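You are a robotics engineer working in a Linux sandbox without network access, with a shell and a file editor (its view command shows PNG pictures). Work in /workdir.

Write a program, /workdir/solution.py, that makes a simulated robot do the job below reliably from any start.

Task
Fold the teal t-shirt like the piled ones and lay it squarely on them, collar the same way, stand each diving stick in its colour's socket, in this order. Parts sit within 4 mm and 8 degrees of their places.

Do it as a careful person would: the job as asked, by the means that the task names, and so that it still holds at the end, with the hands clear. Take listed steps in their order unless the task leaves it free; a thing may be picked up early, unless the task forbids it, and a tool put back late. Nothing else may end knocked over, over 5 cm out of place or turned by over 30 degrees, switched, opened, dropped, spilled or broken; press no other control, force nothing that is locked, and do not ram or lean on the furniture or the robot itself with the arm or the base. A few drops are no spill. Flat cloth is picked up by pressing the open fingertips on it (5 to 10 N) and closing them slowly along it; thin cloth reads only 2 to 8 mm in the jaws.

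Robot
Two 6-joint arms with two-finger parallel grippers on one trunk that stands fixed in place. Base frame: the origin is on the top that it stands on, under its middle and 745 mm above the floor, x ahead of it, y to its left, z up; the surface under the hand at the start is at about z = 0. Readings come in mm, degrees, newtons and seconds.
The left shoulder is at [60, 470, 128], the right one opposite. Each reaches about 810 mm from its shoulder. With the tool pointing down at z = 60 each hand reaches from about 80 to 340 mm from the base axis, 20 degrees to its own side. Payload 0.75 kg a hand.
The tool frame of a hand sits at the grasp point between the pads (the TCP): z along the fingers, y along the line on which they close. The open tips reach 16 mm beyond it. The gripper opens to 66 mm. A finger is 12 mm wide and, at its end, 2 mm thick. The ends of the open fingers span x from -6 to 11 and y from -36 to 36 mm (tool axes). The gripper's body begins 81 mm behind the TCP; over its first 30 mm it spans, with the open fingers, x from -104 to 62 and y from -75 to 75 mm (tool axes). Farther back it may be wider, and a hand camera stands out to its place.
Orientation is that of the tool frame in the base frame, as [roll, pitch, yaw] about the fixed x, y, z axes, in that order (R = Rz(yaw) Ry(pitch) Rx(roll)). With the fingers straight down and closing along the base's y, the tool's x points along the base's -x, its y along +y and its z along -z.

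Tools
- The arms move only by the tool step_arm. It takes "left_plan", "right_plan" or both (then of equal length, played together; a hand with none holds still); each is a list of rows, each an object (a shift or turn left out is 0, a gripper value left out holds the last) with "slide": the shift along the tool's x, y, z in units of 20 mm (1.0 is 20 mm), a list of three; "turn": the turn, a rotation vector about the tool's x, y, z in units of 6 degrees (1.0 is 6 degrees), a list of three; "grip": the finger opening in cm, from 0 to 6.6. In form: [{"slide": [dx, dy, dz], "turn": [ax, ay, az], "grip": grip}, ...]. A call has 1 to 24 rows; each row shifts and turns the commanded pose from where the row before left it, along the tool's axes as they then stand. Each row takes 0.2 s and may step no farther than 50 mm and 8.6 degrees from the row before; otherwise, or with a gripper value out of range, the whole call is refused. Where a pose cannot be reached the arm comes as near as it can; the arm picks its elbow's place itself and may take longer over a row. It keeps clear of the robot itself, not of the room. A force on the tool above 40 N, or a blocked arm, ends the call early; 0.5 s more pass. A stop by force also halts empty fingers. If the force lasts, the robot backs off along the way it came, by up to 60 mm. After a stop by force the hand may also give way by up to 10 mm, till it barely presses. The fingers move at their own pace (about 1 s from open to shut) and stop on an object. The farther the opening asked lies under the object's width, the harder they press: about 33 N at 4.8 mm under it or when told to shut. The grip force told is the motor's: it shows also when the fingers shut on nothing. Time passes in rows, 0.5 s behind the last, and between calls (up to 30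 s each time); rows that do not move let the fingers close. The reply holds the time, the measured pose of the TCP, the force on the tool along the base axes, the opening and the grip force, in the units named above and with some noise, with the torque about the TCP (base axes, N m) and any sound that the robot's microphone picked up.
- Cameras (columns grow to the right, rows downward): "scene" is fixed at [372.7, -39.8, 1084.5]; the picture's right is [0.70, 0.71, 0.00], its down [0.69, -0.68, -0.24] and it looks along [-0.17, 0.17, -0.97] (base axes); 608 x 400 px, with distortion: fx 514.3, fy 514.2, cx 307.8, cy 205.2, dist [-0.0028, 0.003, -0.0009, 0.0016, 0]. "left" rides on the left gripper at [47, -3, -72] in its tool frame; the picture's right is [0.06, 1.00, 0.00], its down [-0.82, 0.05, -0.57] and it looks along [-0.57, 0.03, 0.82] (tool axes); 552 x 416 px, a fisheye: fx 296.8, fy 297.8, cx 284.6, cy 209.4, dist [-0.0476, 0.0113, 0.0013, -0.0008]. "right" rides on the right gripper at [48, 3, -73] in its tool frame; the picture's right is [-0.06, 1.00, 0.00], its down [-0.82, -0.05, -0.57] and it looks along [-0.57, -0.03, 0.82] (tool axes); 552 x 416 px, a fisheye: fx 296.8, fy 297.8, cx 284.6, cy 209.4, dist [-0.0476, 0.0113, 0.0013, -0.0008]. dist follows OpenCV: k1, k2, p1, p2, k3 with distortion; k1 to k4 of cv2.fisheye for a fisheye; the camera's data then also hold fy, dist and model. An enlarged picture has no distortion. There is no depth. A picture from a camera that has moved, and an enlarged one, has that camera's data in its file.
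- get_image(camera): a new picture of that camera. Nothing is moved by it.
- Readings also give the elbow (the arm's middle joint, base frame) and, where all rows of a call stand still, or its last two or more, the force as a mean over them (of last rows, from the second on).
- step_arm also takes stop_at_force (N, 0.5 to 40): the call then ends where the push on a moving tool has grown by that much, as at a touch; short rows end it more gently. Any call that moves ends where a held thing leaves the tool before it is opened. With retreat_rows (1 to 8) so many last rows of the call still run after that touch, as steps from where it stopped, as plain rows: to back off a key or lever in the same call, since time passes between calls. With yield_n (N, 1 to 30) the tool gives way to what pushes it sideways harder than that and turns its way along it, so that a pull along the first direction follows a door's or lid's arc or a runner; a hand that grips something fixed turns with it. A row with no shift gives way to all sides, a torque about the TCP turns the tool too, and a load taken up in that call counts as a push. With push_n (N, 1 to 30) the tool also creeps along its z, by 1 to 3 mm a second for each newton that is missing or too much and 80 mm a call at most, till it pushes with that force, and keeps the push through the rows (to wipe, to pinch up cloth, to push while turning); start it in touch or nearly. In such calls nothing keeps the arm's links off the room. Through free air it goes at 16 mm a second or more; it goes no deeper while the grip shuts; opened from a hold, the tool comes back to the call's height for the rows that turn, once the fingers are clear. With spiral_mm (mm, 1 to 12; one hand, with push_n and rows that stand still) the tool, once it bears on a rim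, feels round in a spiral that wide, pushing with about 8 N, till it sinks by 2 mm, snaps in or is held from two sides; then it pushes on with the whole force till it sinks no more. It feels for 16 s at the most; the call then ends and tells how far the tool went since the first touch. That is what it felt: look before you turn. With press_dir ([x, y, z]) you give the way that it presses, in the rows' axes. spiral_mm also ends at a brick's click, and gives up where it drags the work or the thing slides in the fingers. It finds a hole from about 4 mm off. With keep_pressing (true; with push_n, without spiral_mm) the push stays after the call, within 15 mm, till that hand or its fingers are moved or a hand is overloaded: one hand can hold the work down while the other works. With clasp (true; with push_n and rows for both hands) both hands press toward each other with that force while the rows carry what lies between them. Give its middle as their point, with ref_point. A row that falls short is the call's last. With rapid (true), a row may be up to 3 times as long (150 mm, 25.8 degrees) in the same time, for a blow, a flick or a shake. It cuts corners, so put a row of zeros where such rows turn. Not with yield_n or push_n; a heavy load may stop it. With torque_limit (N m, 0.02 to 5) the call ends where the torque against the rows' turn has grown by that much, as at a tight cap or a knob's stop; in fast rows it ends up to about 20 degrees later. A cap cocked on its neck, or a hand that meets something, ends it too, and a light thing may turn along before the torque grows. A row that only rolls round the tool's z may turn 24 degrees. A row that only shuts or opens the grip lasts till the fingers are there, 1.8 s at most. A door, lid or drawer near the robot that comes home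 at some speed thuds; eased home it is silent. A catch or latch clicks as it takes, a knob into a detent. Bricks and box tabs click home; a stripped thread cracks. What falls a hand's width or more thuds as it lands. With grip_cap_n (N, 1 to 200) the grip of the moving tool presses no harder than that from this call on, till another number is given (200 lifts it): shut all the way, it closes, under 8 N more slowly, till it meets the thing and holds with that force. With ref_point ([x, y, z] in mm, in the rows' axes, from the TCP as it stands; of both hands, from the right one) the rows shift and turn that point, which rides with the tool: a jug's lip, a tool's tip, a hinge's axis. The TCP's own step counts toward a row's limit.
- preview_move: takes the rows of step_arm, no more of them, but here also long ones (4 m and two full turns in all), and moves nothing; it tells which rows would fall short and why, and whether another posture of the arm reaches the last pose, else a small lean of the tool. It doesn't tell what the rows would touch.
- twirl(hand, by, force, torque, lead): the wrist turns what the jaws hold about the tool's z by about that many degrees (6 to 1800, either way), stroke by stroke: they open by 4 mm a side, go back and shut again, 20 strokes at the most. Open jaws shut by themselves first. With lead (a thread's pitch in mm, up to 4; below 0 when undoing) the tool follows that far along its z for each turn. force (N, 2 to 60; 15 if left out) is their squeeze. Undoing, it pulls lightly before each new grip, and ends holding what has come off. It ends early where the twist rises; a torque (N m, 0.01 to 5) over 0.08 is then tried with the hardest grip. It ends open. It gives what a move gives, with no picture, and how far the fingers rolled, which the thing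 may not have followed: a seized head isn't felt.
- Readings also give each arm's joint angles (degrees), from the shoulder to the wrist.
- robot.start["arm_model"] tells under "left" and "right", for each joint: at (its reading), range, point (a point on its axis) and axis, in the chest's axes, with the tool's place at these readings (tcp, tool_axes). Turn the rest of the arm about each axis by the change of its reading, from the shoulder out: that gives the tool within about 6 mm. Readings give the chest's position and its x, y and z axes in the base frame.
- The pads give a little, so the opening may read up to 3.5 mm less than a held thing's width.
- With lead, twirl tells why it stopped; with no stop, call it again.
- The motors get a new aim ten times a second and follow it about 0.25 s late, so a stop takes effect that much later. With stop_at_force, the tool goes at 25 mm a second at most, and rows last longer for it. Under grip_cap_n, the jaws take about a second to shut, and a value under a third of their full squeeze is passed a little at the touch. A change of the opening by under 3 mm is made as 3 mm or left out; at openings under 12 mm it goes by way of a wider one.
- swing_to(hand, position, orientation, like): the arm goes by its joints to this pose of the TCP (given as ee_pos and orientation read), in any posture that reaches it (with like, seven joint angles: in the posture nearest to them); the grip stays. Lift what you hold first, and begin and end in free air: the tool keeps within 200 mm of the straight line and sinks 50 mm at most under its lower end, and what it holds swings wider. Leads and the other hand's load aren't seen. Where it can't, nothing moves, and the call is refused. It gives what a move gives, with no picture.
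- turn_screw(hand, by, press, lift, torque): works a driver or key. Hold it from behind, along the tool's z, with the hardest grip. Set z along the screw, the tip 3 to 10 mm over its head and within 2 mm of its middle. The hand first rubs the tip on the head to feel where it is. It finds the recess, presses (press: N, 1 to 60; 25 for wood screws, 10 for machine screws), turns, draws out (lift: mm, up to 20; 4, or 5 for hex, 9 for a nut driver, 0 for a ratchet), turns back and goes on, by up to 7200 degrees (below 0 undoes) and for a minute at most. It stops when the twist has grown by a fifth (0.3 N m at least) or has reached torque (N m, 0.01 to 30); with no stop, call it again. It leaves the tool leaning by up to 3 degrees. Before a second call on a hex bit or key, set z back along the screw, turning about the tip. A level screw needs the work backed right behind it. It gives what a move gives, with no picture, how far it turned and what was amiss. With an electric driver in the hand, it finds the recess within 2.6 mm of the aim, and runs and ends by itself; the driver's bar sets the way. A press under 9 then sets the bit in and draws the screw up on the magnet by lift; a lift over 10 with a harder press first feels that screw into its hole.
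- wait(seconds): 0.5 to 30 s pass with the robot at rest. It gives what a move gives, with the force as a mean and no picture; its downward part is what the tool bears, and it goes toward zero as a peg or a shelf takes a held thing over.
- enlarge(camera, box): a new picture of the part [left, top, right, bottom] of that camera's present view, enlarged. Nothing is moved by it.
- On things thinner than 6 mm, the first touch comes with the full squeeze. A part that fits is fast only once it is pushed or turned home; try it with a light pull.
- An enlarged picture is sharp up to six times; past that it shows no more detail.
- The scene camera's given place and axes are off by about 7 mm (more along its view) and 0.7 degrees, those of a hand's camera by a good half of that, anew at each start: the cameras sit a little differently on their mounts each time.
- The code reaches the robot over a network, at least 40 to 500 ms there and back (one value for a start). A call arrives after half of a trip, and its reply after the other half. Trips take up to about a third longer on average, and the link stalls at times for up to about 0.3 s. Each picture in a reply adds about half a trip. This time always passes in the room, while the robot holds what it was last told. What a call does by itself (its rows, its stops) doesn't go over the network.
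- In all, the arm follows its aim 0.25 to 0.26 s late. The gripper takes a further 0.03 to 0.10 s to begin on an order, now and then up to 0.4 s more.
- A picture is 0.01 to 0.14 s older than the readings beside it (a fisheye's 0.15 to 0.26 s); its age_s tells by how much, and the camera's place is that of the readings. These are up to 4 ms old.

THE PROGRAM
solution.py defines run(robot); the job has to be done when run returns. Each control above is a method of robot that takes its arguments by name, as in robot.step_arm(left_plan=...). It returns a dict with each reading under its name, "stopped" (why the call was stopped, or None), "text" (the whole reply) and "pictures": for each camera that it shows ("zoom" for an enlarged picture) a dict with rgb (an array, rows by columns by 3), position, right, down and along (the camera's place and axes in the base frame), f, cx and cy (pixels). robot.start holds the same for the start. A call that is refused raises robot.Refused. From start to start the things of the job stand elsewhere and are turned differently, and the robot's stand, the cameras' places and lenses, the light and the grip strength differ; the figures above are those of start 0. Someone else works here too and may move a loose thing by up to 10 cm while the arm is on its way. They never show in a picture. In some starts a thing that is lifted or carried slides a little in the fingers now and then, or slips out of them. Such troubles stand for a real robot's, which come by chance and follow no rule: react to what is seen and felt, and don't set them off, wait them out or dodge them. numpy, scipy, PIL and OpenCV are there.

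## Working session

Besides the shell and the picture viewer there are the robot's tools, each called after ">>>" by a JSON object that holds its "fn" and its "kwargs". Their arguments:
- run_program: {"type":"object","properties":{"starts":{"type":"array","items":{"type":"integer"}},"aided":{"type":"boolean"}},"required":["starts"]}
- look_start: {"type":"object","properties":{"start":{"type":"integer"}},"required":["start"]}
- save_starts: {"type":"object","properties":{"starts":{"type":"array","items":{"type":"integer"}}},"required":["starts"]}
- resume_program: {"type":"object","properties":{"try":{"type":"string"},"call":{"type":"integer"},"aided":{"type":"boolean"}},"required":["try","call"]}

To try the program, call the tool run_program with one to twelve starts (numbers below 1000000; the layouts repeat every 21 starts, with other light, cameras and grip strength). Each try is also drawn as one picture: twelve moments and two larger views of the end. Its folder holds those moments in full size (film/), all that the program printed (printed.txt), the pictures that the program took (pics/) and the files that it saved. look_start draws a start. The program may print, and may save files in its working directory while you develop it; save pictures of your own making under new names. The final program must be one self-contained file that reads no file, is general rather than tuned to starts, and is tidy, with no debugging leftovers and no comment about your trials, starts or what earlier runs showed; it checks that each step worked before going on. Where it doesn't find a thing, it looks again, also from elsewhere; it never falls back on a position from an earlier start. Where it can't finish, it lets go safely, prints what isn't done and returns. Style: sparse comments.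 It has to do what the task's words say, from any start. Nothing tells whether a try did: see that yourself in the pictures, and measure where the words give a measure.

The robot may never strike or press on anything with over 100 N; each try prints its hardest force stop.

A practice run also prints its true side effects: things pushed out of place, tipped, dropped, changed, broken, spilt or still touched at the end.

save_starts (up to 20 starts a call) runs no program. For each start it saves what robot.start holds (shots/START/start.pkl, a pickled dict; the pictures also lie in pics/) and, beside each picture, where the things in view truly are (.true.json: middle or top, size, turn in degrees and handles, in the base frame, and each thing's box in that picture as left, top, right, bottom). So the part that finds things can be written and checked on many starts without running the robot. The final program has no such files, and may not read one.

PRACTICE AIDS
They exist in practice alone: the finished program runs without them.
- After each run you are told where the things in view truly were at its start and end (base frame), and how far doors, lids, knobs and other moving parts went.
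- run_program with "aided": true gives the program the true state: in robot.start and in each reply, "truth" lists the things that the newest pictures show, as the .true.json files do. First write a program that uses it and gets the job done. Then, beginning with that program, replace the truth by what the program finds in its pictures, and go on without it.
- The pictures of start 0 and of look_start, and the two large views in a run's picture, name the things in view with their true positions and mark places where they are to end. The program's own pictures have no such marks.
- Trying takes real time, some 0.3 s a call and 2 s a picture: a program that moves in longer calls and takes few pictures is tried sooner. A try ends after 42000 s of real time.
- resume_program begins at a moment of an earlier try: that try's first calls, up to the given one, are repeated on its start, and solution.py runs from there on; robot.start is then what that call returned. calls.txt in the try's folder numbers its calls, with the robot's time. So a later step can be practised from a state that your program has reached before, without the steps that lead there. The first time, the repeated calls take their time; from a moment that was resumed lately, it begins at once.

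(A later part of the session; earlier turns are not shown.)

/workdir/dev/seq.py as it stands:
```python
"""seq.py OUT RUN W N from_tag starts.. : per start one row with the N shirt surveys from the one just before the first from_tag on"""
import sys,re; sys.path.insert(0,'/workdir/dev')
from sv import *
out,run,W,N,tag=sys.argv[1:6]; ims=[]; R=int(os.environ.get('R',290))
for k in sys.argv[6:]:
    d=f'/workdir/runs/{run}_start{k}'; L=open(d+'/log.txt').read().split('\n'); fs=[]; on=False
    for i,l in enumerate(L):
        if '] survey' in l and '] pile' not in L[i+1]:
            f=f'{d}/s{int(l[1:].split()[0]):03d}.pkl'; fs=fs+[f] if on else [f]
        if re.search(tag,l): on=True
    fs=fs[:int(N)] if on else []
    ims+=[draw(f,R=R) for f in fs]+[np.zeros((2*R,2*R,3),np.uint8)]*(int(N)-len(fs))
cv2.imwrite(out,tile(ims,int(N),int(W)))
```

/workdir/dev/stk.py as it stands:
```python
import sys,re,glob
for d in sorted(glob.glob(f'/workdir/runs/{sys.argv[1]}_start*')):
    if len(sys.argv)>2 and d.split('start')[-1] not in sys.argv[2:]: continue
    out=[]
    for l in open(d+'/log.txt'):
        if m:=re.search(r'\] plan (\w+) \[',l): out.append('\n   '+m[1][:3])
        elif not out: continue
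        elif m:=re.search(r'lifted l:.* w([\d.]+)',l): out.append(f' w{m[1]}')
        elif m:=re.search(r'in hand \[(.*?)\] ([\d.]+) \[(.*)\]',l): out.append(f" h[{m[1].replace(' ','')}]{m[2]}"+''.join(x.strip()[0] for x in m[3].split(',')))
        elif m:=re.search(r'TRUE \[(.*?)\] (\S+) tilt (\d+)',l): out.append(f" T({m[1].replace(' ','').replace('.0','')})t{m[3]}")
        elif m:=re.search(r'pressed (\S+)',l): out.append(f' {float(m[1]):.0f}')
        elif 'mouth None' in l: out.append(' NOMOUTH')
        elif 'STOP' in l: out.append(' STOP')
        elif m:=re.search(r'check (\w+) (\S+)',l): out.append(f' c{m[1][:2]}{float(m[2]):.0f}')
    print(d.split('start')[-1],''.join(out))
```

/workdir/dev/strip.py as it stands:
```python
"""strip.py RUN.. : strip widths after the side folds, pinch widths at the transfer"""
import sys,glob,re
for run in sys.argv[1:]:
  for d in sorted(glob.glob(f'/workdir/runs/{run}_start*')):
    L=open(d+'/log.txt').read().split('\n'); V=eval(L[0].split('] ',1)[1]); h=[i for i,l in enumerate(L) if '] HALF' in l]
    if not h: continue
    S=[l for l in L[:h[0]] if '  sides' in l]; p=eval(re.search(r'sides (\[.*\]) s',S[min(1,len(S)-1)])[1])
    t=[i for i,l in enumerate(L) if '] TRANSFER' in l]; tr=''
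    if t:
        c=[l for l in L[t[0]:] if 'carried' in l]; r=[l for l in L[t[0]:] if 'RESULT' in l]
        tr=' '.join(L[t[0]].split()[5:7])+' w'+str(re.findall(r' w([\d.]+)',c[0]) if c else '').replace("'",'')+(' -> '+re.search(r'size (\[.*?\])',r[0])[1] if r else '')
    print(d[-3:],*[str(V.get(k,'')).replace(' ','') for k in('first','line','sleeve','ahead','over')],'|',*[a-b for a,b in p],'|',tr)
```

```bash
cd /workdir/dev; for k in 128 142; do grep '\] lane' ../runs/018_start$k/log.txt | cut -c1-120; grep -A19 -m1 '\] FOLD' ../runs/018_start$k/log.txt | grep -v -E 'hover|want|survey|TRUE' | cut -d']' -f2- | cut -c1-150; done; grep -E 'slant|FETCH|collar|plan right' ../runs/018_start138/log.txt | cut -d']' -f2- | cut -c1-150 | head -16; R=330 python seq.py t.png 018 330 6 'DIAGONAL' 138 136; python stk.py 018 138 142 | cut -c1-200 | tail -40
```

```text
[43 t=80.2 r=251] lane [180.0, -390.0] 27.0 edge 568.0 [14, -16, 5, 9, 0, 28, -14, 12, 26, 157, 53]
 FOLD 1 at 45.9 131.9 line 58.9 free 60.1 to -1.2
   plan right cost 8.2 far 252 dips [80, 80, 80, 80, 62] trail 20
 shut r:[161, -238, 3] F[1, 0, 11] w4.3 g3.1 
 shut anew r:[160, -238, 3] F[2, 1, 10] w4.3 g3.6 
 shut anew r:[160, -238, 3] F[0, -4, 8] w2.3 g25.3 
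 carried r:[203, -365, 16] F[-7, -1, 0] w2.3 g25.1 
    goal [205.5, -364.8, 16.0] off [-2.2, 0.1, 0.4]
 FOLD -1 at 62.0 -135.7 line -65.1 free 57.6 to -7.5
   plan right cost 5.6 far 207 dips [80, 80, 80, 68, 49] trail 40
 shut r:[271, -481, 2] F[-4, 2, 12] w3.2 g25.1 
 carried r:[221, -369, 18] F[-3, -6, 0] w2.9 g24.7 
    goal [222.7, -365.4, 16.0] off [-1.4, -3.4, 1.6]
   follow [413.7, -20.0] -15.1 3.324413
   sides [(63, -56), (75, -83), (74, -70), (72, -88), (83, -201), (117, -197), (151, -166), (143, -123), (83, -70)] s 4.4 423.8
[45 t=72.8 r=243] lane [180.0, -390.0] 24.0 edge 572.0 [16, 11, 5, 3, -2, 36, 52, 22, 48, 155, 60]
 FOLD 1 at 34.1 125.6 line 46.0 free 66.6 to -20.6
   plan right cost 14.3 far 242 dips [80, 80, 80, 70, 55] trail 17
 shut r:[152, -246, 2] F[2, 0, 10] w6.7 g4.1 
 carried r:[192, -386, 20] F[-6, -2, 0] w3.3 g33.0 
    goal [197.1, -385.1, 16.0] off [-0.5, 0.4, 0.8]
 FOLD -1 at 55.6 -145.4 line -66.0 free 66.4 to 0.4
   plan right cost 5.7 far 198 dips [80, 80, 80, 68, 49] trail 40
 shut r:[256, -499, 4] F[-4, 2, 9] w2.2 g6.0 
 shut anew r:[256, -500, 4] F[-1, 3, 6] w0.0 g25.3 
 shut r:[252, -491, 4] F[1, 2, 9] w4.8 g8.9 
 carried r:[208, -363, 20] F[-3, -8, 1] w4.1 g6.8 
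    goal [211.1, -358.5, 16.0] off [-0.5, -1.3, 0.3]
   follow [401.3, -12.5] -10.1 3.2626889
 slant [245.0, -440.0] 65.0 [102, 40, 62, 15, 168, 112, 10, 23, 131, 20, 34, 46, 22]
 DRAW OUT [339.2, -472.5] -70.6 lead None collar 3.6292965 [0, 0]
   plan right cost 7.9 far 276 dips [90, 90, 90, 90, 90, 90, 90, 90, 80, 90, 80, 80, 80, 80, 80, 70, 70] trail 0
 collar None 6.646685 square 40.1 area 86452.0
 FETCH [58.0, -241.9] [77.5, -208.6]
   plan right cost 0.1 far 229 dips [90, 90, 90, 90] trail 0
 collar None inf square 30.7 area 87552.0
 FETCH [52.3, -205.1] [80.9, -231.8]
   plan right cost 0.1 far 261 dips [90, 90, 90, 90] trail 0
 collar None 7.2336245 square 32.8 area 88224.0
 FETCH [44.7, -215.2] [84.5, -225.2]
   plan right cost 0.1 far 253 dips [90, 90, 90, 90] trail 0
 collar None inf square 29.7 area 87048.0
 DRAW OUT [415.5, -40.5] 41.9 lead [422.4, -59.7] collar 3.62141 [0, 0]
   plan right cost 8.5 far 354 dips [80, 80, 80, 80, 80, 80, 80, 80, 90, 80, 90, 80, 80, 80, 80, 80, 70, 70] trail 0
 collar None 6.5995307 square 40.0 area 83548.0
138 
   pin
   pin w17.4 h[-1.1,-0.1,-0.5]0.7TT T(-3,0)t1 27 10 5
   yel w17.4 h[-4.5,-2.6,-1.4]2.8TT T(0,1)t0 30 12 4
   gre w17.4 h[-0.2,1.1,-4.6]0.7TT T(-2,-1)t1 32 32 31 31 T(-5,-2)t4 34 34 STOP 3
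   pur
   pur
   pur w17.4 h[1.0,0.3,-1.4]0.9TT T(0,0)t1 30 16 2
   red w17.4 h[-1.7,-0.5,-1.7]1.2TT T(-3,1)t179 29 11 3
   blu STOP w0.0
   blu w17.4 h[0.7,-0.8,-0.2]0.5TT T(0,-1)t1 27 6 cpu100 cre100 cpi100 cbl100 cgr64 cye100 cgr56 cgr65 cpu100 cre100 cpi100 cbl100 cye100 cpu100 cre100 cpi100 cbl100 cye100
142 
   pin w17.4 h[0.0,-2.3,1.2]0.1TT T(0,0)t0 29 12 4
   yel w17.4 h[1.0,-1.7,1.1]0.2TT T(0,0)t0 29 12 5
   gre w17.8 h[2.1,1.1,1.4]0.7TT T(0,3)t1 31 18 4
   pur w17.4 h[0.3,-1.2,-0.5]1.0TT h[-0.5,-1.1,-0.6]1.0TT T(-0,0.5)t0 26 10 2
   red w17.8 h[-1.7,-2.3,1.7]1.6TT h[-2.5,-2.1,1.5]2.1TT T(-1,-1.5)t179 24 8
   blu w17.4 h[1.3,-2.9,3.0]0.8TT T(0.4,-0.7)t1 22 7 cgr74 cbl100 cpi100 cye100 cre100 cpu100 cgr68 cgr63 cbl100 cpi100 cye100 cre100 cpu100 cbl100 cpi100 cye100 cre100 cpu100
```

View /workdir/dev/t.png

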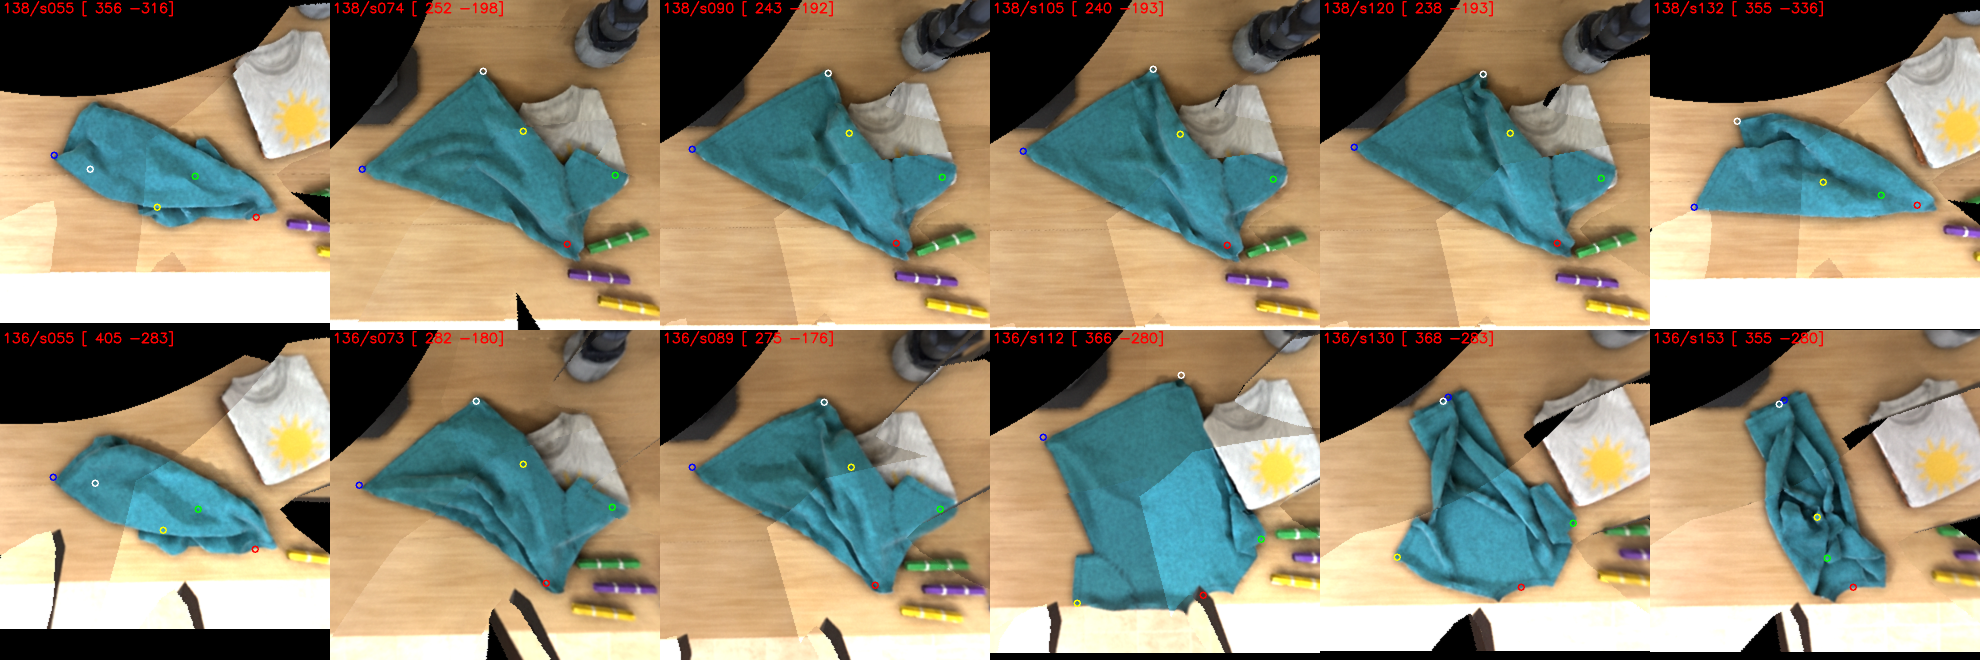

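```bash
cd /workdir/dev; wc -l src/*.py; cat src/e_shirt.py
```

```text
  483 src/a_core.py
  131 src/b_marks.py
  225 src/c_sight.py
  186 src/d_cloth.py
  398 src/e_shirt.py
  336 src/f_sticks.py
   36 src/z_main.py
 1795 total


# ---------------------------------------------------------------- folding the shirt

LENGTH, HALF_WIDTH, DIAGONAL, FLAT_AREA = 428.0, 150.0, 405.0, 112000.0
SLEEVE_FOLD, HEM_FOLD, CREASE = 80.0, 68.0, 198.0
THIN_PINCH, THICK_PINCH = 26.0, 34.0
FOLD_CORNER, HEM_ON_SLANT = (215, 70), (124, 251)


def roomiest(margins, xs, ys, angles):
    """The frame whose smallest margins are widest."""
    frames = (Frame((x, y), angle) for x, y, angle in itertools.product(xs, ys, angles))
    best = min(frames, key=lambda frame: np.exp(-np.hstack(margins(frame)) / 15).sum())  #D
    roomiest.margins = np.hstack(margins(best)).round().astype(int).tolist()  #D
    return best  #D
    return min(frames, key=lambda frame: np.exp(-np.hstack(margins(frame)) / 15).sum())  #F


def both(frame, s, w, z):
    """Places for the left and the right hand; s, w and z are each one number or one for each hand."""
    return [at(frame.place(*p[:2]), p[2]) for p in np.broadcast(s, w, z)]


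class ShirtJob:
    """Spreads the shirt on its front, folds its sides and its lower half, and turns it over onto the pile."""

    def __init__(self, rig, marks):
        self.rig, self.left, self.right = rig, rig.arms["left"], rig.arms["right"]
        rig.move(right=park(rig, "right"))
        self.pile = find_pile(rig)
        self.sticks = vec([p[:2] + (0, d) for p in marks.values() for d in (-60, 0, 60)])
        self.shirt = self.look([(330, -430), (330, -200)])
        self.edge = table_edge(self.shirt.views)
        self.lane = roomiest(self.lane_margins, range(90, 240, 10), range(-440, -100, 10), range(0, 31, 3))
        rig.log('lane', self.lane.origin, self.lane.angle, 'edge', self.edge, roomiest.margins)  #D
        self.bed = roomiest(self.bed_margins, range(360, 480, 10), range(-180, -40, 10), range(70, 91, 5))
        rig.log('bed', self.bed.origin, self.bed.angle, roomiest.margins)  #D
        self.slant = roomiest(self.slant_margins, range(200, 440, 15), range(-560, -300, 15), range(40, 81, 5))
        rig.log('slant', self.slant.origin, self.slant.angle, roomiest.margins)  #D
        self.hands = Hands(rig, self.pile, self.lane.place(270, 40), self.edge)
        self.lead, self.hem_corner, self.draws = None, None, 0

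    def spare_reach(self, points):
        """How much farther the left hand could pinch; beside the pile it has to stay steep to clear it."""
        ways = vec(points).reshape(-1, 2) - self.left.shoulder[:2]
        distances = norm(ways, axis=1)
        camera = self.left.shoulder[:2] + ways * (1 - 112 / distances)[:, None]
        return np.where(off_pile(self.pile, camera) < 20, 708, 746) - distances

    def spare_for_two(self, body):
        """How much reach the left hand has left when it helps to fold the hem up to the shoulders."""
        return min(self.spare_reach(body.place(13, 52))[0], 768 - self.left.distance(body.place(385, 52)))

    def in_reach(self, places, reach):
        """Places for both hands, shifted as far as the left one needs."""
        way = self.left.shoulder - places[0]
        return places + at(unit(way[:2]), 0) * max(norm(way[:2]) - np.sqrt(reach ** 2 - way[2] ** 2), 0)

    def lane_margins(self, lane):
        """The lane is where the shirt is folded: it starts in the middle of the hem and runs toward the collar."""
        corners = self.pile.places([(s, w) for s in (0, PILE_LENGTH) for w in (-PILE_WIDTH / 2, PILE_WIDTH / 2)])
        return (self.spare_reach(lane.places([(18, 139), FOLD_CORNER])) + (0, 30), max(self.spare_for_two(lane), 5),
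                (norm(lane.places([(5, -140), (5, -100), (5, -60)]) - self.right.shoulder[:2], axis=1).min() - 150) * 2,
                self.edge + vec(5, 30) - lane.places([(410, -60), (320, -230)])[:, 0],
                lane.local(corners)[:, 1].min() - HALF_WIDTH + 5,
                lane.local(self.sticks)[:, 1].min() - HALF_WIDTH,
                off_pile(self.pile, lane.places([(230, 195), (320, 230)])).min() / 2 + 45,
                660 - self.right.distance(lane.place(300, 220)),
                lane.place(20, 132)[0] - 85)

    def bed_margins(self, bed):
        """The bed is where the heap is drawn out into a long bundle: it starts at the bundle's head."""
        head, tail = bed.places([(0, 0), (-410, 0)])
        return (self.spare_reach(head) + 10, off_pile(self.pile, head) - 20, norm(self.sticks - head, axis=1).min() - 25,
                self.edge - 130 - tail[0], self.edge - 50 - head[0], 45 - abs(head[0] - 380) / 5, 30 - head[1] / 10,
                bed.angle / 2)

    def slant_margins(self, slant):
        """The slant is where the shirt is laid by its diagonal: from a corner of the hem to a point of the neck."""
        neck, hem, hanging, sleeve, tail = slant.places([(DIAGONAL, 0), HEM_ON_SLANT, (0, 265), (420, 170), (-20, 0)])
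        return (self.spare_reach([neck, hem]) - (-5, 15), off_pile(self.pile, [neck, hem]) - (25, 45),
                norm(hanging) - 160, norm(hem) - 120, hem[0] - 60, self.right.distance(hanging) - 130, self.edge - 15 - neck[0],
                norm(self.sticks - neck, axis=1).min() - 30, off_pile(self.pile, sleeve) / 4 + 40,
                55 - abs(slant.angle - 26 - self.lane.angle) / 2, self.right.distance(tail) - 155)

    def look(self, spots=None):
        rig, aside = self.rig, (vec(250, 330, 280), aim(-40, 90), 66)
        if norm(rig.pose("left")[0] - aside[0]) > 40:
            rig.move(left=aside)
        spots = self.lane.places([(60, 20), (300, 110), (280, -130)]) if spots is None else spots
        self.shirt = survey(rig, "right", spots, pick_shirt, 5, [(300, 0), (300, -620), (250, 200), (450, -300)])
        if self.shirt is None:
            raise Trouble("the teal t-shirt was not found")
        t = rig.truth.get('teal t-shirt')  #D
        if t: rig.log('   TRUE', vec(t['own_corners']).astype(int).tolist(), t['neck'], {k: v for k, v in t.items() if k not in ('own_corners', 'neck', 'name', 'corners', 'centre', 'box')})  #D
        return self.look_at_pile() if off_pile(self.pile, self.shirt.outline).max() < 60 else self.shirt

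    def look_at_pile(self):
        self.rig.move(right=park(self.rig, "right"))
        spot = self.pile.place(PILE_LENGTH / 2, 0)
        self.shirt = survey(self.rig, "left", [spot], pick_shirt, PILE_TOP + 14) or self.shirt
        self.rig.move(left=(vec(250, 330, 280), aim(-40, 90), 66))
        return self.shirt

    def corners_toward(self, frame, way):
        """The shirt's left and right corner at its near (-1) or far (1) end."""
        return [self.shirt.farthest(vec(way, side) @ frame.axes) for side in (1, -1)]

    def neck_point(self, collar):
        """The point of the neck from which the shirt comes to lie on its front."""
        self.draws = 0
        return collar.place(0, -NECK_POINT if face_up(self.shirt) else NECK_POINT)

    def draw_out(self):
        """Hang the shirt from a corner and lay it down lengthwise."""
        hands, shirt, bed = self.hands, self.shirt, self.bed
        collar = find_collar(shirt, 110, 2.7)
        lead, self.lead = self.lead if collar is None else self.neck_point(collar), None
        if lead is not None and abs(shirt.depth(lead)) < 35:
            peak = shirt.farthest(unit(lead - shirt.middle), norm(shirt.outline - lead, axis=1) < 45)
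        else:
            peak = find_peak(shirt)
        out, tail = heading(peak - shirt.middle), bed.place(-410, 0)
        options = [hands.attitudes("right", [hands.spot(shirt, peak, 19) + UP * 6], [out + flip]) for flip in (0, 180)]
        frame = options[int(options[0][0] > options[1][0] + 8)][1][0]
        self.rig.log('DRAW OUT', peak, out, 'lead', lead, 'collar', find_collar.best, [round(o[0]) for o in options])  #D
        hands.pinch(shirt, {"right": (peak, out + 90)}, {"right": frame}, 55, 19)
        toward = self.right.toward(tail)
        hands.carry({"right": [(at(peak, 200), frame), (at(tail, 500), aim(toward, 10))]}, rest=2)
        hands.carry({"right": [(at(tail, 430), aim(toward, 20)), (at(bed.place(-80, 0), 90), aim(bed.angle - 55, 55)),
                               (at(bed.origin, 30), aim(bed.angle - 45, 65))]}, stride=40)
        hands.release(["right"], 45)
        self.draws, self.lead = self.draws + 1, bed.place(20, 0)
        self.look(bed.places([(-100, 0), (-310, 0)]))

    def lay_by_diagonal(self):
        """Hang the bundle between its ends and lay it down sideways, which brings out the hem."""
        shirt = self.shirt
        head = shirt.farthest(bearing(self.bed.angle))
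        tail = shirt.farthest(bearing(heading(shirt.middle - head) + 36))
        ends = vec([self.hands.spot(shirt, p, 14) for p in (head, tail)])
        span, across = min(norm(ends[0] - ends[1]) - 6, DIAGONAL + 10), heading(head - tail) + 90
        self.rig.log('DIAGONAL', head, tail, span)  #D
        spanned = lambda w, z: both(self.slant, (span, 0), w, z)
        self.hands.transport(shirt, {"left": (head, across), "right": (tail, across)},
                             [[ends + UP * 130, spanned(200, 330), spanned(265, 330)],
                              [spanned(265, 280), spanned(0, 25)]], 38, 14, 40)
        # Should the hem not show, the same end gets a second chance; after that the ends take turns.
        self.lead, self.hem_corner = self.slant.place(span + 15 if self.draws == 1 else -15, 0), self.slant.place(-15, 0)
        self.look(self.slant.places([(100, 130), (320, 90)]))

    def lay_by_hem(self, hem):
        """Hang the shirt from the corners of its hem and lay it down in the lane."""
        along, depth = heading(hem[0] - hem[1]) - 90, THIN_PINCH / 2 - 2
        half = np.clip(norm(hem[0] - hem[1]) / 2 - depth, 128, 139)
        start = vec([at(self.shirt.inset(p, depth) + bearing(along) * 25, 90) for p in hem])
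        self.rig.log('HEM', hem[0], hem[1], norm(hem[0] - hem[1]), 'half', half)  #D
        spanned = lambda s, z: self.in_reach(both(self.lane, s, (half, -half), z), 792)
        lifting = [spanned(s, z) for s, z in ((200, 300), (320, 430), (430, 445), (500, 430))]
        laying = [spanned(s, z) for s, z in ((500, 290), (420, 230), (80, 50), (18, 22))]
        self.hands.transport(self.shirt, {"left": (hem[0], along), "right": (hem[1], along)},
                             [[start] + lifting, laying], THIN_PINCH, depth, 40)
        self.lead = None
        self.look()

    def fetch(self, corner):
        """The right hand draws a corner to where the left one can get at it."""
        way = self.slant.place(*HEM_ON_SLANT) - corner
        to = corner + unit(way) * min(norm(way) + 15, 130)
        self.rig.log('FETCH', corner, to)  #D
        self.hands.transport(self.shirt, {"right": (corner, heading(to - corner) + 90)},
                             [[at(corner, 30), at(to, 28), at(to, 20)]], 36, 14, 35)
        self.look()

    def flat_frame(self, hem, skew):
        """The frame of a shirt that lies spread out, with the neck's points at s = LENGTH; else None."""
        middle, square = (hem[0] + hem[1]) / 2, heading(hem[0] - hem[1]) - 90
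        collar = find_collar(self.shirt, 150, 4.6, Frame(middle + bearing(square) * (LENGTH - 10), square), 75, 18)
        self.rig.log('collar', collar and (collar.origin, collar.angle, norm(collar.origin - middle), heading(collar.origin - middle)), find_collar.best, 'square', square, 'area', self.shirt.area)  #D
        if collar is None or self.shirt.area < FLAT_AREA or norm(collar.origin - middle) < LENGTH - 48:
            return None
        axis = heading(collar.origin - middle)
        if (max(abs(wrap(a - axis)) for a in (square, collar.angle)) > skew
                or abs(Frame(middle, axis).local(self.shirt.middle)[1]) > 26):
            return None
        angle = axis + wrap(collar.angle - axis) / 3
        return Frame(collar.origin - bearing(angle) * LENGTH, angle)

    def spread(self):
        """Returns the frame of the shirt once it lies flat on its front."""
        drapes = fetches = 0
        for _ in range(16):
            hem, self.hem_corner = find_hem(self.shirt, self.lane, self.hem_corner), None
            if drapes and self.shirt.area > FLAT_AREA:
                hem = self.corners_toward(self.lane, -1)
            body = hem and self.flat_frame(hem, 11 + 3 * drapes)
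            if body: self.rig.log('  body', body.origin, body.angle, 'reach', self.spare_reach(body.place(*FOLD_CORNER)), self.spare_for_two(body), 'face up', face_up(self.shirt))  #D
            if body and face_up(self.shirt):
                hem, self.lead = None, self.neck_point(Frame(body.place(LENGTH, 0), body.angle))
            elif body and self.spare_reach(body.place(*FOLD_CORNER))[0] > -75:
                return body
            elif drapes and not body:
                collar = find_collar(self.shirt, 110, 4.2)
                self.rig.log('  any collar', collar and (collar.origin, collar.angle), find_collar.best)  #D
                if collar is not None and abs(wrap(collar.angle - self.lane.angle)) > 60:
                    hem, self.lead = None, self.neck_point(collar)
            self.check_time(100000)  #D
            try:
                if hem is None or drapes >= 3 or fetches >= 3:
                    drapes = fetches = 0
                    self.draw_out()
                    self.lay_by_diagonal()
                elif (self.spare_reach(hem[0])[0] < -15
                      or not self.hands.gets_at("left", self.hands.spot(self.shirt, hem[0], 11), heading(hem[0] - hem[1]) - 90)):
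                    fetches += 1
                    self.fetch(hem[0])
                else:
                    drapes += 1
                    self.lay_by_hem(hem)
            except Upset as upset:  #D
                self.rig.log('UPSET', upset)  #D
            except Upset:  #F
                self.look()
        raise Trouble("the t-shirt could not be spread out")

    def check_time(self, area=np.inf):  #D
        if time.time() - self.rig.t0 > 3600 and self.shirt.area < area: raise Trouble('dev time')  #D

    def follow(self, body, radius=30, turn=18):
        """The body's frame, moved along with the collar."""
        collar = find_collar(self.shirt, 75, 3.6, Frame(body.place(LENGTH, 0), body.angle), radius, turn)
        self.rig.log('  follow', collar and body.local(collar.origin), collar and collar.angle - body.angle, find_collar.best)  #D
        s, w = body.local(self.shirt.outline).T  #D
        self.rig.log('  sides', [(int(w[abs(s - x) < 8].max()), int(w[abs(s - x) < 8].min())) for x in range(15, 420, 48) if (abs(s - x) < 8).any()], 's', s.min(), s.max())  #D
        if collar is None:
            return body
        angle = collar.angle if abs(wrap(collar.angle - body.angle)) > 18 else body.angle
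        return Frame(collar.origin - bearing(angle) * LENGTH, angle)

    def persist(self, step, body):
        """Carry out a step of the folding; it is tried again where the shirt has merely moved or been missed."""
        for _ in range(3):
            area, middle = self.shirt.area, self.shirt.middle
            try:
                return step(body)
            except Upset as upset:  #D
                self.rig.log('UPSET', upset)  #D
            except Upset:  #F
                shift = self.look().middle - middle
                body = self.follow(Frame(body.origin + shift * (norm(shift) > 30), body.angle), 50, 40)
                if abs(self.shirt.area / area - 1) > 0.22:
                    break
        self.lead = self.neck_point(Frame(body.place(LENGTH, 0), body.angle))
        raise Upset("the folding came undone")

    def fold_in(self, body, side, edge, line, least, height):
        """Turn the cloth at a point of the edge over the line w = line, and carry it at least that far past it."""
        depth = THIN_PINCH / 2 - 2
        s, w = body.local(self.hands.spot(self.shirt, edge, depth))
        free = side * (w - line) - THIN_PINCH / 2
        radius, middle = (free + max(free, least)) / 2, line - side * max(least - free, 0) / 2
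        self.rig.log('FOLD', side, 'at', s, w, 'line', line, 'free', free, 'to', middle - side * radius)  #D
        arc = [at(body.place(max(s, 28), middle + side * radius * share), z)
               for share, z in ((0.7, 14 + radius / 2), (0, 14 + radius * 0.75), (-0.7, height + radius * 0.35), (-1, height))]
        self.hands.transport(self.shirt, {"right": (edge, body.angle - side * 90)}, [arc], THIN_PINCH, depth, 28, True)

    def fold_flaps(self, body, edges, lines, least, height):
        folds = [fold for fold in zip((1, -1), edges, lines) if fold[0] * (body.local(fold[1])[1] - fold[2]) > 26]
        for fold in folds:
            self.fold_in(body, *fold, least, height)
        if folds:
            self.look(body.places([(95, 0), (325, 0)]))
            body = self.follow(body)
        return body

    def fold_sides(self, body):
        HEM_FOLD = V['line']  #D
        s, w = body.local(self.shirt.outline).T
        middle = np.clip((w[s < s.min() + 100].max() + w[s < s.min() + 100].min()) / 2, -10, 10)
        edges = [self.shirt.farthest(side * body.axes[1], np.abs(s - body.local(corner)[0] - V['first']) < 6) if V['first'] else corner
                 for side, corner in zip((1, -1), self.corners_toward(body, -1))]
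        return self.fold_flaps(body, edges, (middle + HEM_FOLD, middle - HEM_FOLD), 48, 16)

    def fold_sleeves(self, body):
        SLEEVE_FOLD = V['sleeve']  #D
        among = np.abs(body.local(self.shirt.outline)[:, 0] - LENGTH + 135) < 22
        edges = [self.shirt.farthest(side * body.axes[1], among) for side in (1, -1)]
        return self.fold_flaps(body, edges, (SLEEVE_FOLD, -SLEEVE_FOLD), SLEEVE_FOLD, 20)

    def end_grips(self, frame, way, depth, hands=("left", "right")):
        """Grips at the shirt's near (-1) or far (1) end, and the s and w of the pinches; one hand takes the middle."""
        s, w = frame.local(self.shirt.outline).T
        end = w[way * s > (way * s).max() - 55]
        middle, apart = (end.max() + end.min()) / 2, np.clip(np.ptp(end) / 2 - 20, 52, 80) * (len(hands) - 1)
        if np.ptp(end) < 105:
            raise Upset("the shirt's end is not square")
        grips = {hand: (self.shirt.farthest(way * frame.axes[0], np.abs(w - middle - side * apart) < 4), frame.angle)
                 for hand, side in zip(hands, (1, -1))}
        return grips, *frame.local([self.hands.spot(self.shirt, edge, depth) for edge, _ in grips.values()]).T

    def fold_half(self, body):
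        opening, hands = THIN_PINCH + 4, ("left", "right") if self.spare_for_two(body) > -5 else ("right",)
        if V.get('one'): hands = ("right",)  #D
        grips, s, w = self.end_grips(body, -1, opening / 2 - 2, hands)
        root = s + opening / 2
        run, shift = 2 * (CREASE - root), self.end_grips(body, 1, opening / 2)[2].mean() - w.mean()
        self.rig.log('HALF', s, w, 'to', root + run, 'shift', shift)  #D
        arc = [both(body, root + run * f, w + shift * f, 24 + run.mean() * z)
               for f, z in ((0.08, 0.12), (0.28, 0.31), (0.5, 0.38), (0.72, 0.31), (0.92, 0.13), (1, 0))]
        self.hands.transport(self.shirt, grips, [arc], opening, opening / 2 - 2, 35, True)
        self.look([body.place(CREASE + 110, 0)])
        return body

    def draw_nearer(self, body):
        """Where the left hand cannot get at the fold, the right one draws the shirt over by its side."""
        for _ in range(3):
            _, s, w = self.end_grips(body, -1, 15)
            short = -self.spare_reach(body.place(s[0], w[0]))[0]
            if short < 5:
                return
            edge = self.shirt.farthest(body.axes[1], np.abs(body.local(self.shirt.outline)[:, 0] - s[0] - 75) < 8)
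            to = self.hands.spot(self.shirt, edge, 15)[:2] + body.axes[1] * min(short + 20, 60)
            self.rig.log('NEARER', short)  #D
            self.hands.transport(self.shirt, {"right": (edge, body.angle + 90)}, [[at(to, 18), at(to, 16)]], 34, 15, 20)
            self.look([body.place(s[0] + 90, 30)])

    def lay_on_pile(self, angle, way, bias=(0, 0)):
        """Hang the folded shirt from its fold, which is its near (-1) or far (1) end, and lay it on the pile."""
        THICK_PINCH = V['over']  #D
        frame, _, width = squared(self.shirt.outline, angle)
        extent = frame.local(self.shirt.outline)[:, 0]
        length, neck, depth = np.ptp(extent), extent.max() if way < 0 else extent.min(), THICK_PINCH / 2
        self.rig.log('TRANSFER', 'size', length, width, 'angle', frame.angle - angle, 'bias', vec(bias))  #D
        if abs(length - PILE_LENGTH) > 50 or abs(width - PILE_WIDTH) > 50:
            raise Upset("the folded shirt is out of shape")
        grips, s, w = self.end_grips(frame, way, depth)
        free = np.abs(s - neck) - THICK_PINCH / 2
        onto = Frame(self.pile.place((PILE_LENGTH - length) / 2 + 12 + bias[0], bias[1]), self.pile.angle)
        self.rig.log('  grips', s, w, 'free', free)  #D
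        top = PILE_TOP + free + 45
        lifting = [self.in_reach(both(frame, s - way * ahead, w, z), 750)
                   for ahead, z in ((35, self.shirt.height + 70), (80, self.shirt.height + 170), (100, top))]
        lifting += [both(onto, 30, w, top), both(onto, 0, w, top)]
        laying = [both(onto, free * f, w, PILE_TOP + free * z) for f, z in ((0.02, 1.0), (0.22, 0.8), (0.52, 0.54), (0.8, 0.3))]
        laying.append(both(onto, free - 8, w, PILE_TOP + 24))
        self.hands.transport(self.shirt, grips, [lifting, laying], THICK_PINCH, depth, 30, True)
        self.look_at_pile()

    def turn_onto_pile(self, body):
        rig = self.rig
        self.draw_nearer(body)
        rig.move(right=park(rig, "right"))
        self.pile = self.hands.pile = find_pile(rig, self.pile.place(PILE_LENGTH / 2, 0))
        rig.move(left=(vec(250, 330, 280), aim(-40, 90), 66))
        self.lay_on_pile(body.angle, -1)

    def judge(self):
        """Whether the shirt on the pile is well folded, whether it lies squarely, and how far its middle is off."""
        shirt, size = self.shirt, vec(PILE_LENGTH, PILE_WIDTH)
        frame = squared(shirt.outline, self.pile.angle)[0]
        own, placed = frame.local(shirt.outline), self.pile.local(shirt.outline) - (PILE_LENGTH / 2, 0)
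        overhang = np.r_[placed.max(0), -placed.min(0)] - np.tile(size / 2, 2)
        collar = find_collar(shirt, 75, 4.0, Frame(frame.origin, frame.angle + 180), 45, 20)
        self.rig.log('RESULT', 'size', np.ptp(own, axis=0), 'overhang far,left,near,right', overhang, 'angle', frame.angle - self.pile.angle, 'collar', collar and frame.local(collar.origin), find_collar.best, 'face', face_up(shirt))  #D
        self.rig.log('   TRUE', self.rig.truth.get('teal t-shirt'), self.rig.truth.get('folded white t-shirt'))  #D
        for swing, slant in ((-50, 55), (0, 62)): look_at(self.rig, 'left', at(self.pile.place(115, 0), 55), 270, swing, slant, lowest=110); self.rig.log('oblique')  #D
        self.rig.move(left=(vec(250, 330, 280), aim(-40, 90), 66))  #D
        neat = face_up(shirt) and (np.abs(np.ptp(own, axis=0) - size) < 27).all()
        square = overhang.max() < 15 and overhang.min() > -20 and abs(wrap(frame.angle - self.pile.angle)) < 6
        return neat, square, (placed.max(0) + placed.min(0)) / 2

    def square_up(self):
        """Lay the shirt on the pile anew until it lies squarely; tells whether it is done."""
        bias = vec(0, 0)
        for tries_left in (2, 1, 0):
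            neat, square, off = self.judge()
            if not neat or square or not tries_left:
                return neat and square
            if time.time() - self.rig.t0 > 5500: raise Trouble('dev time')  #D
            bias = np.clip(bias - 0.7 * off, -25, 25)
            self.lay_on_pile(self.pile.angle, 1, bias)

    def run(self):
        for _ in range(3):
            try:
                body = self.spread()
                for step in (self.fold_sides, self.fold_sleeves, self.fold_half, self.turn_onto_pile):
                    body = self.persist(step, body)
                if self.square_up():
                    return
                self.lead = self.neck_point(Frame(self.pile.origin, self.pile.angle + 180))
            except Upset as upset:  #D
                self.rig.log('UPSET', upset)  #D
            except Upset:  #F
                self.look()
            if time.time() - self.rig.t0 > 2200: raise Trouble('dev time')  #D
        raise Trouble("the t-shirt does not lie neatly on the pile")
```

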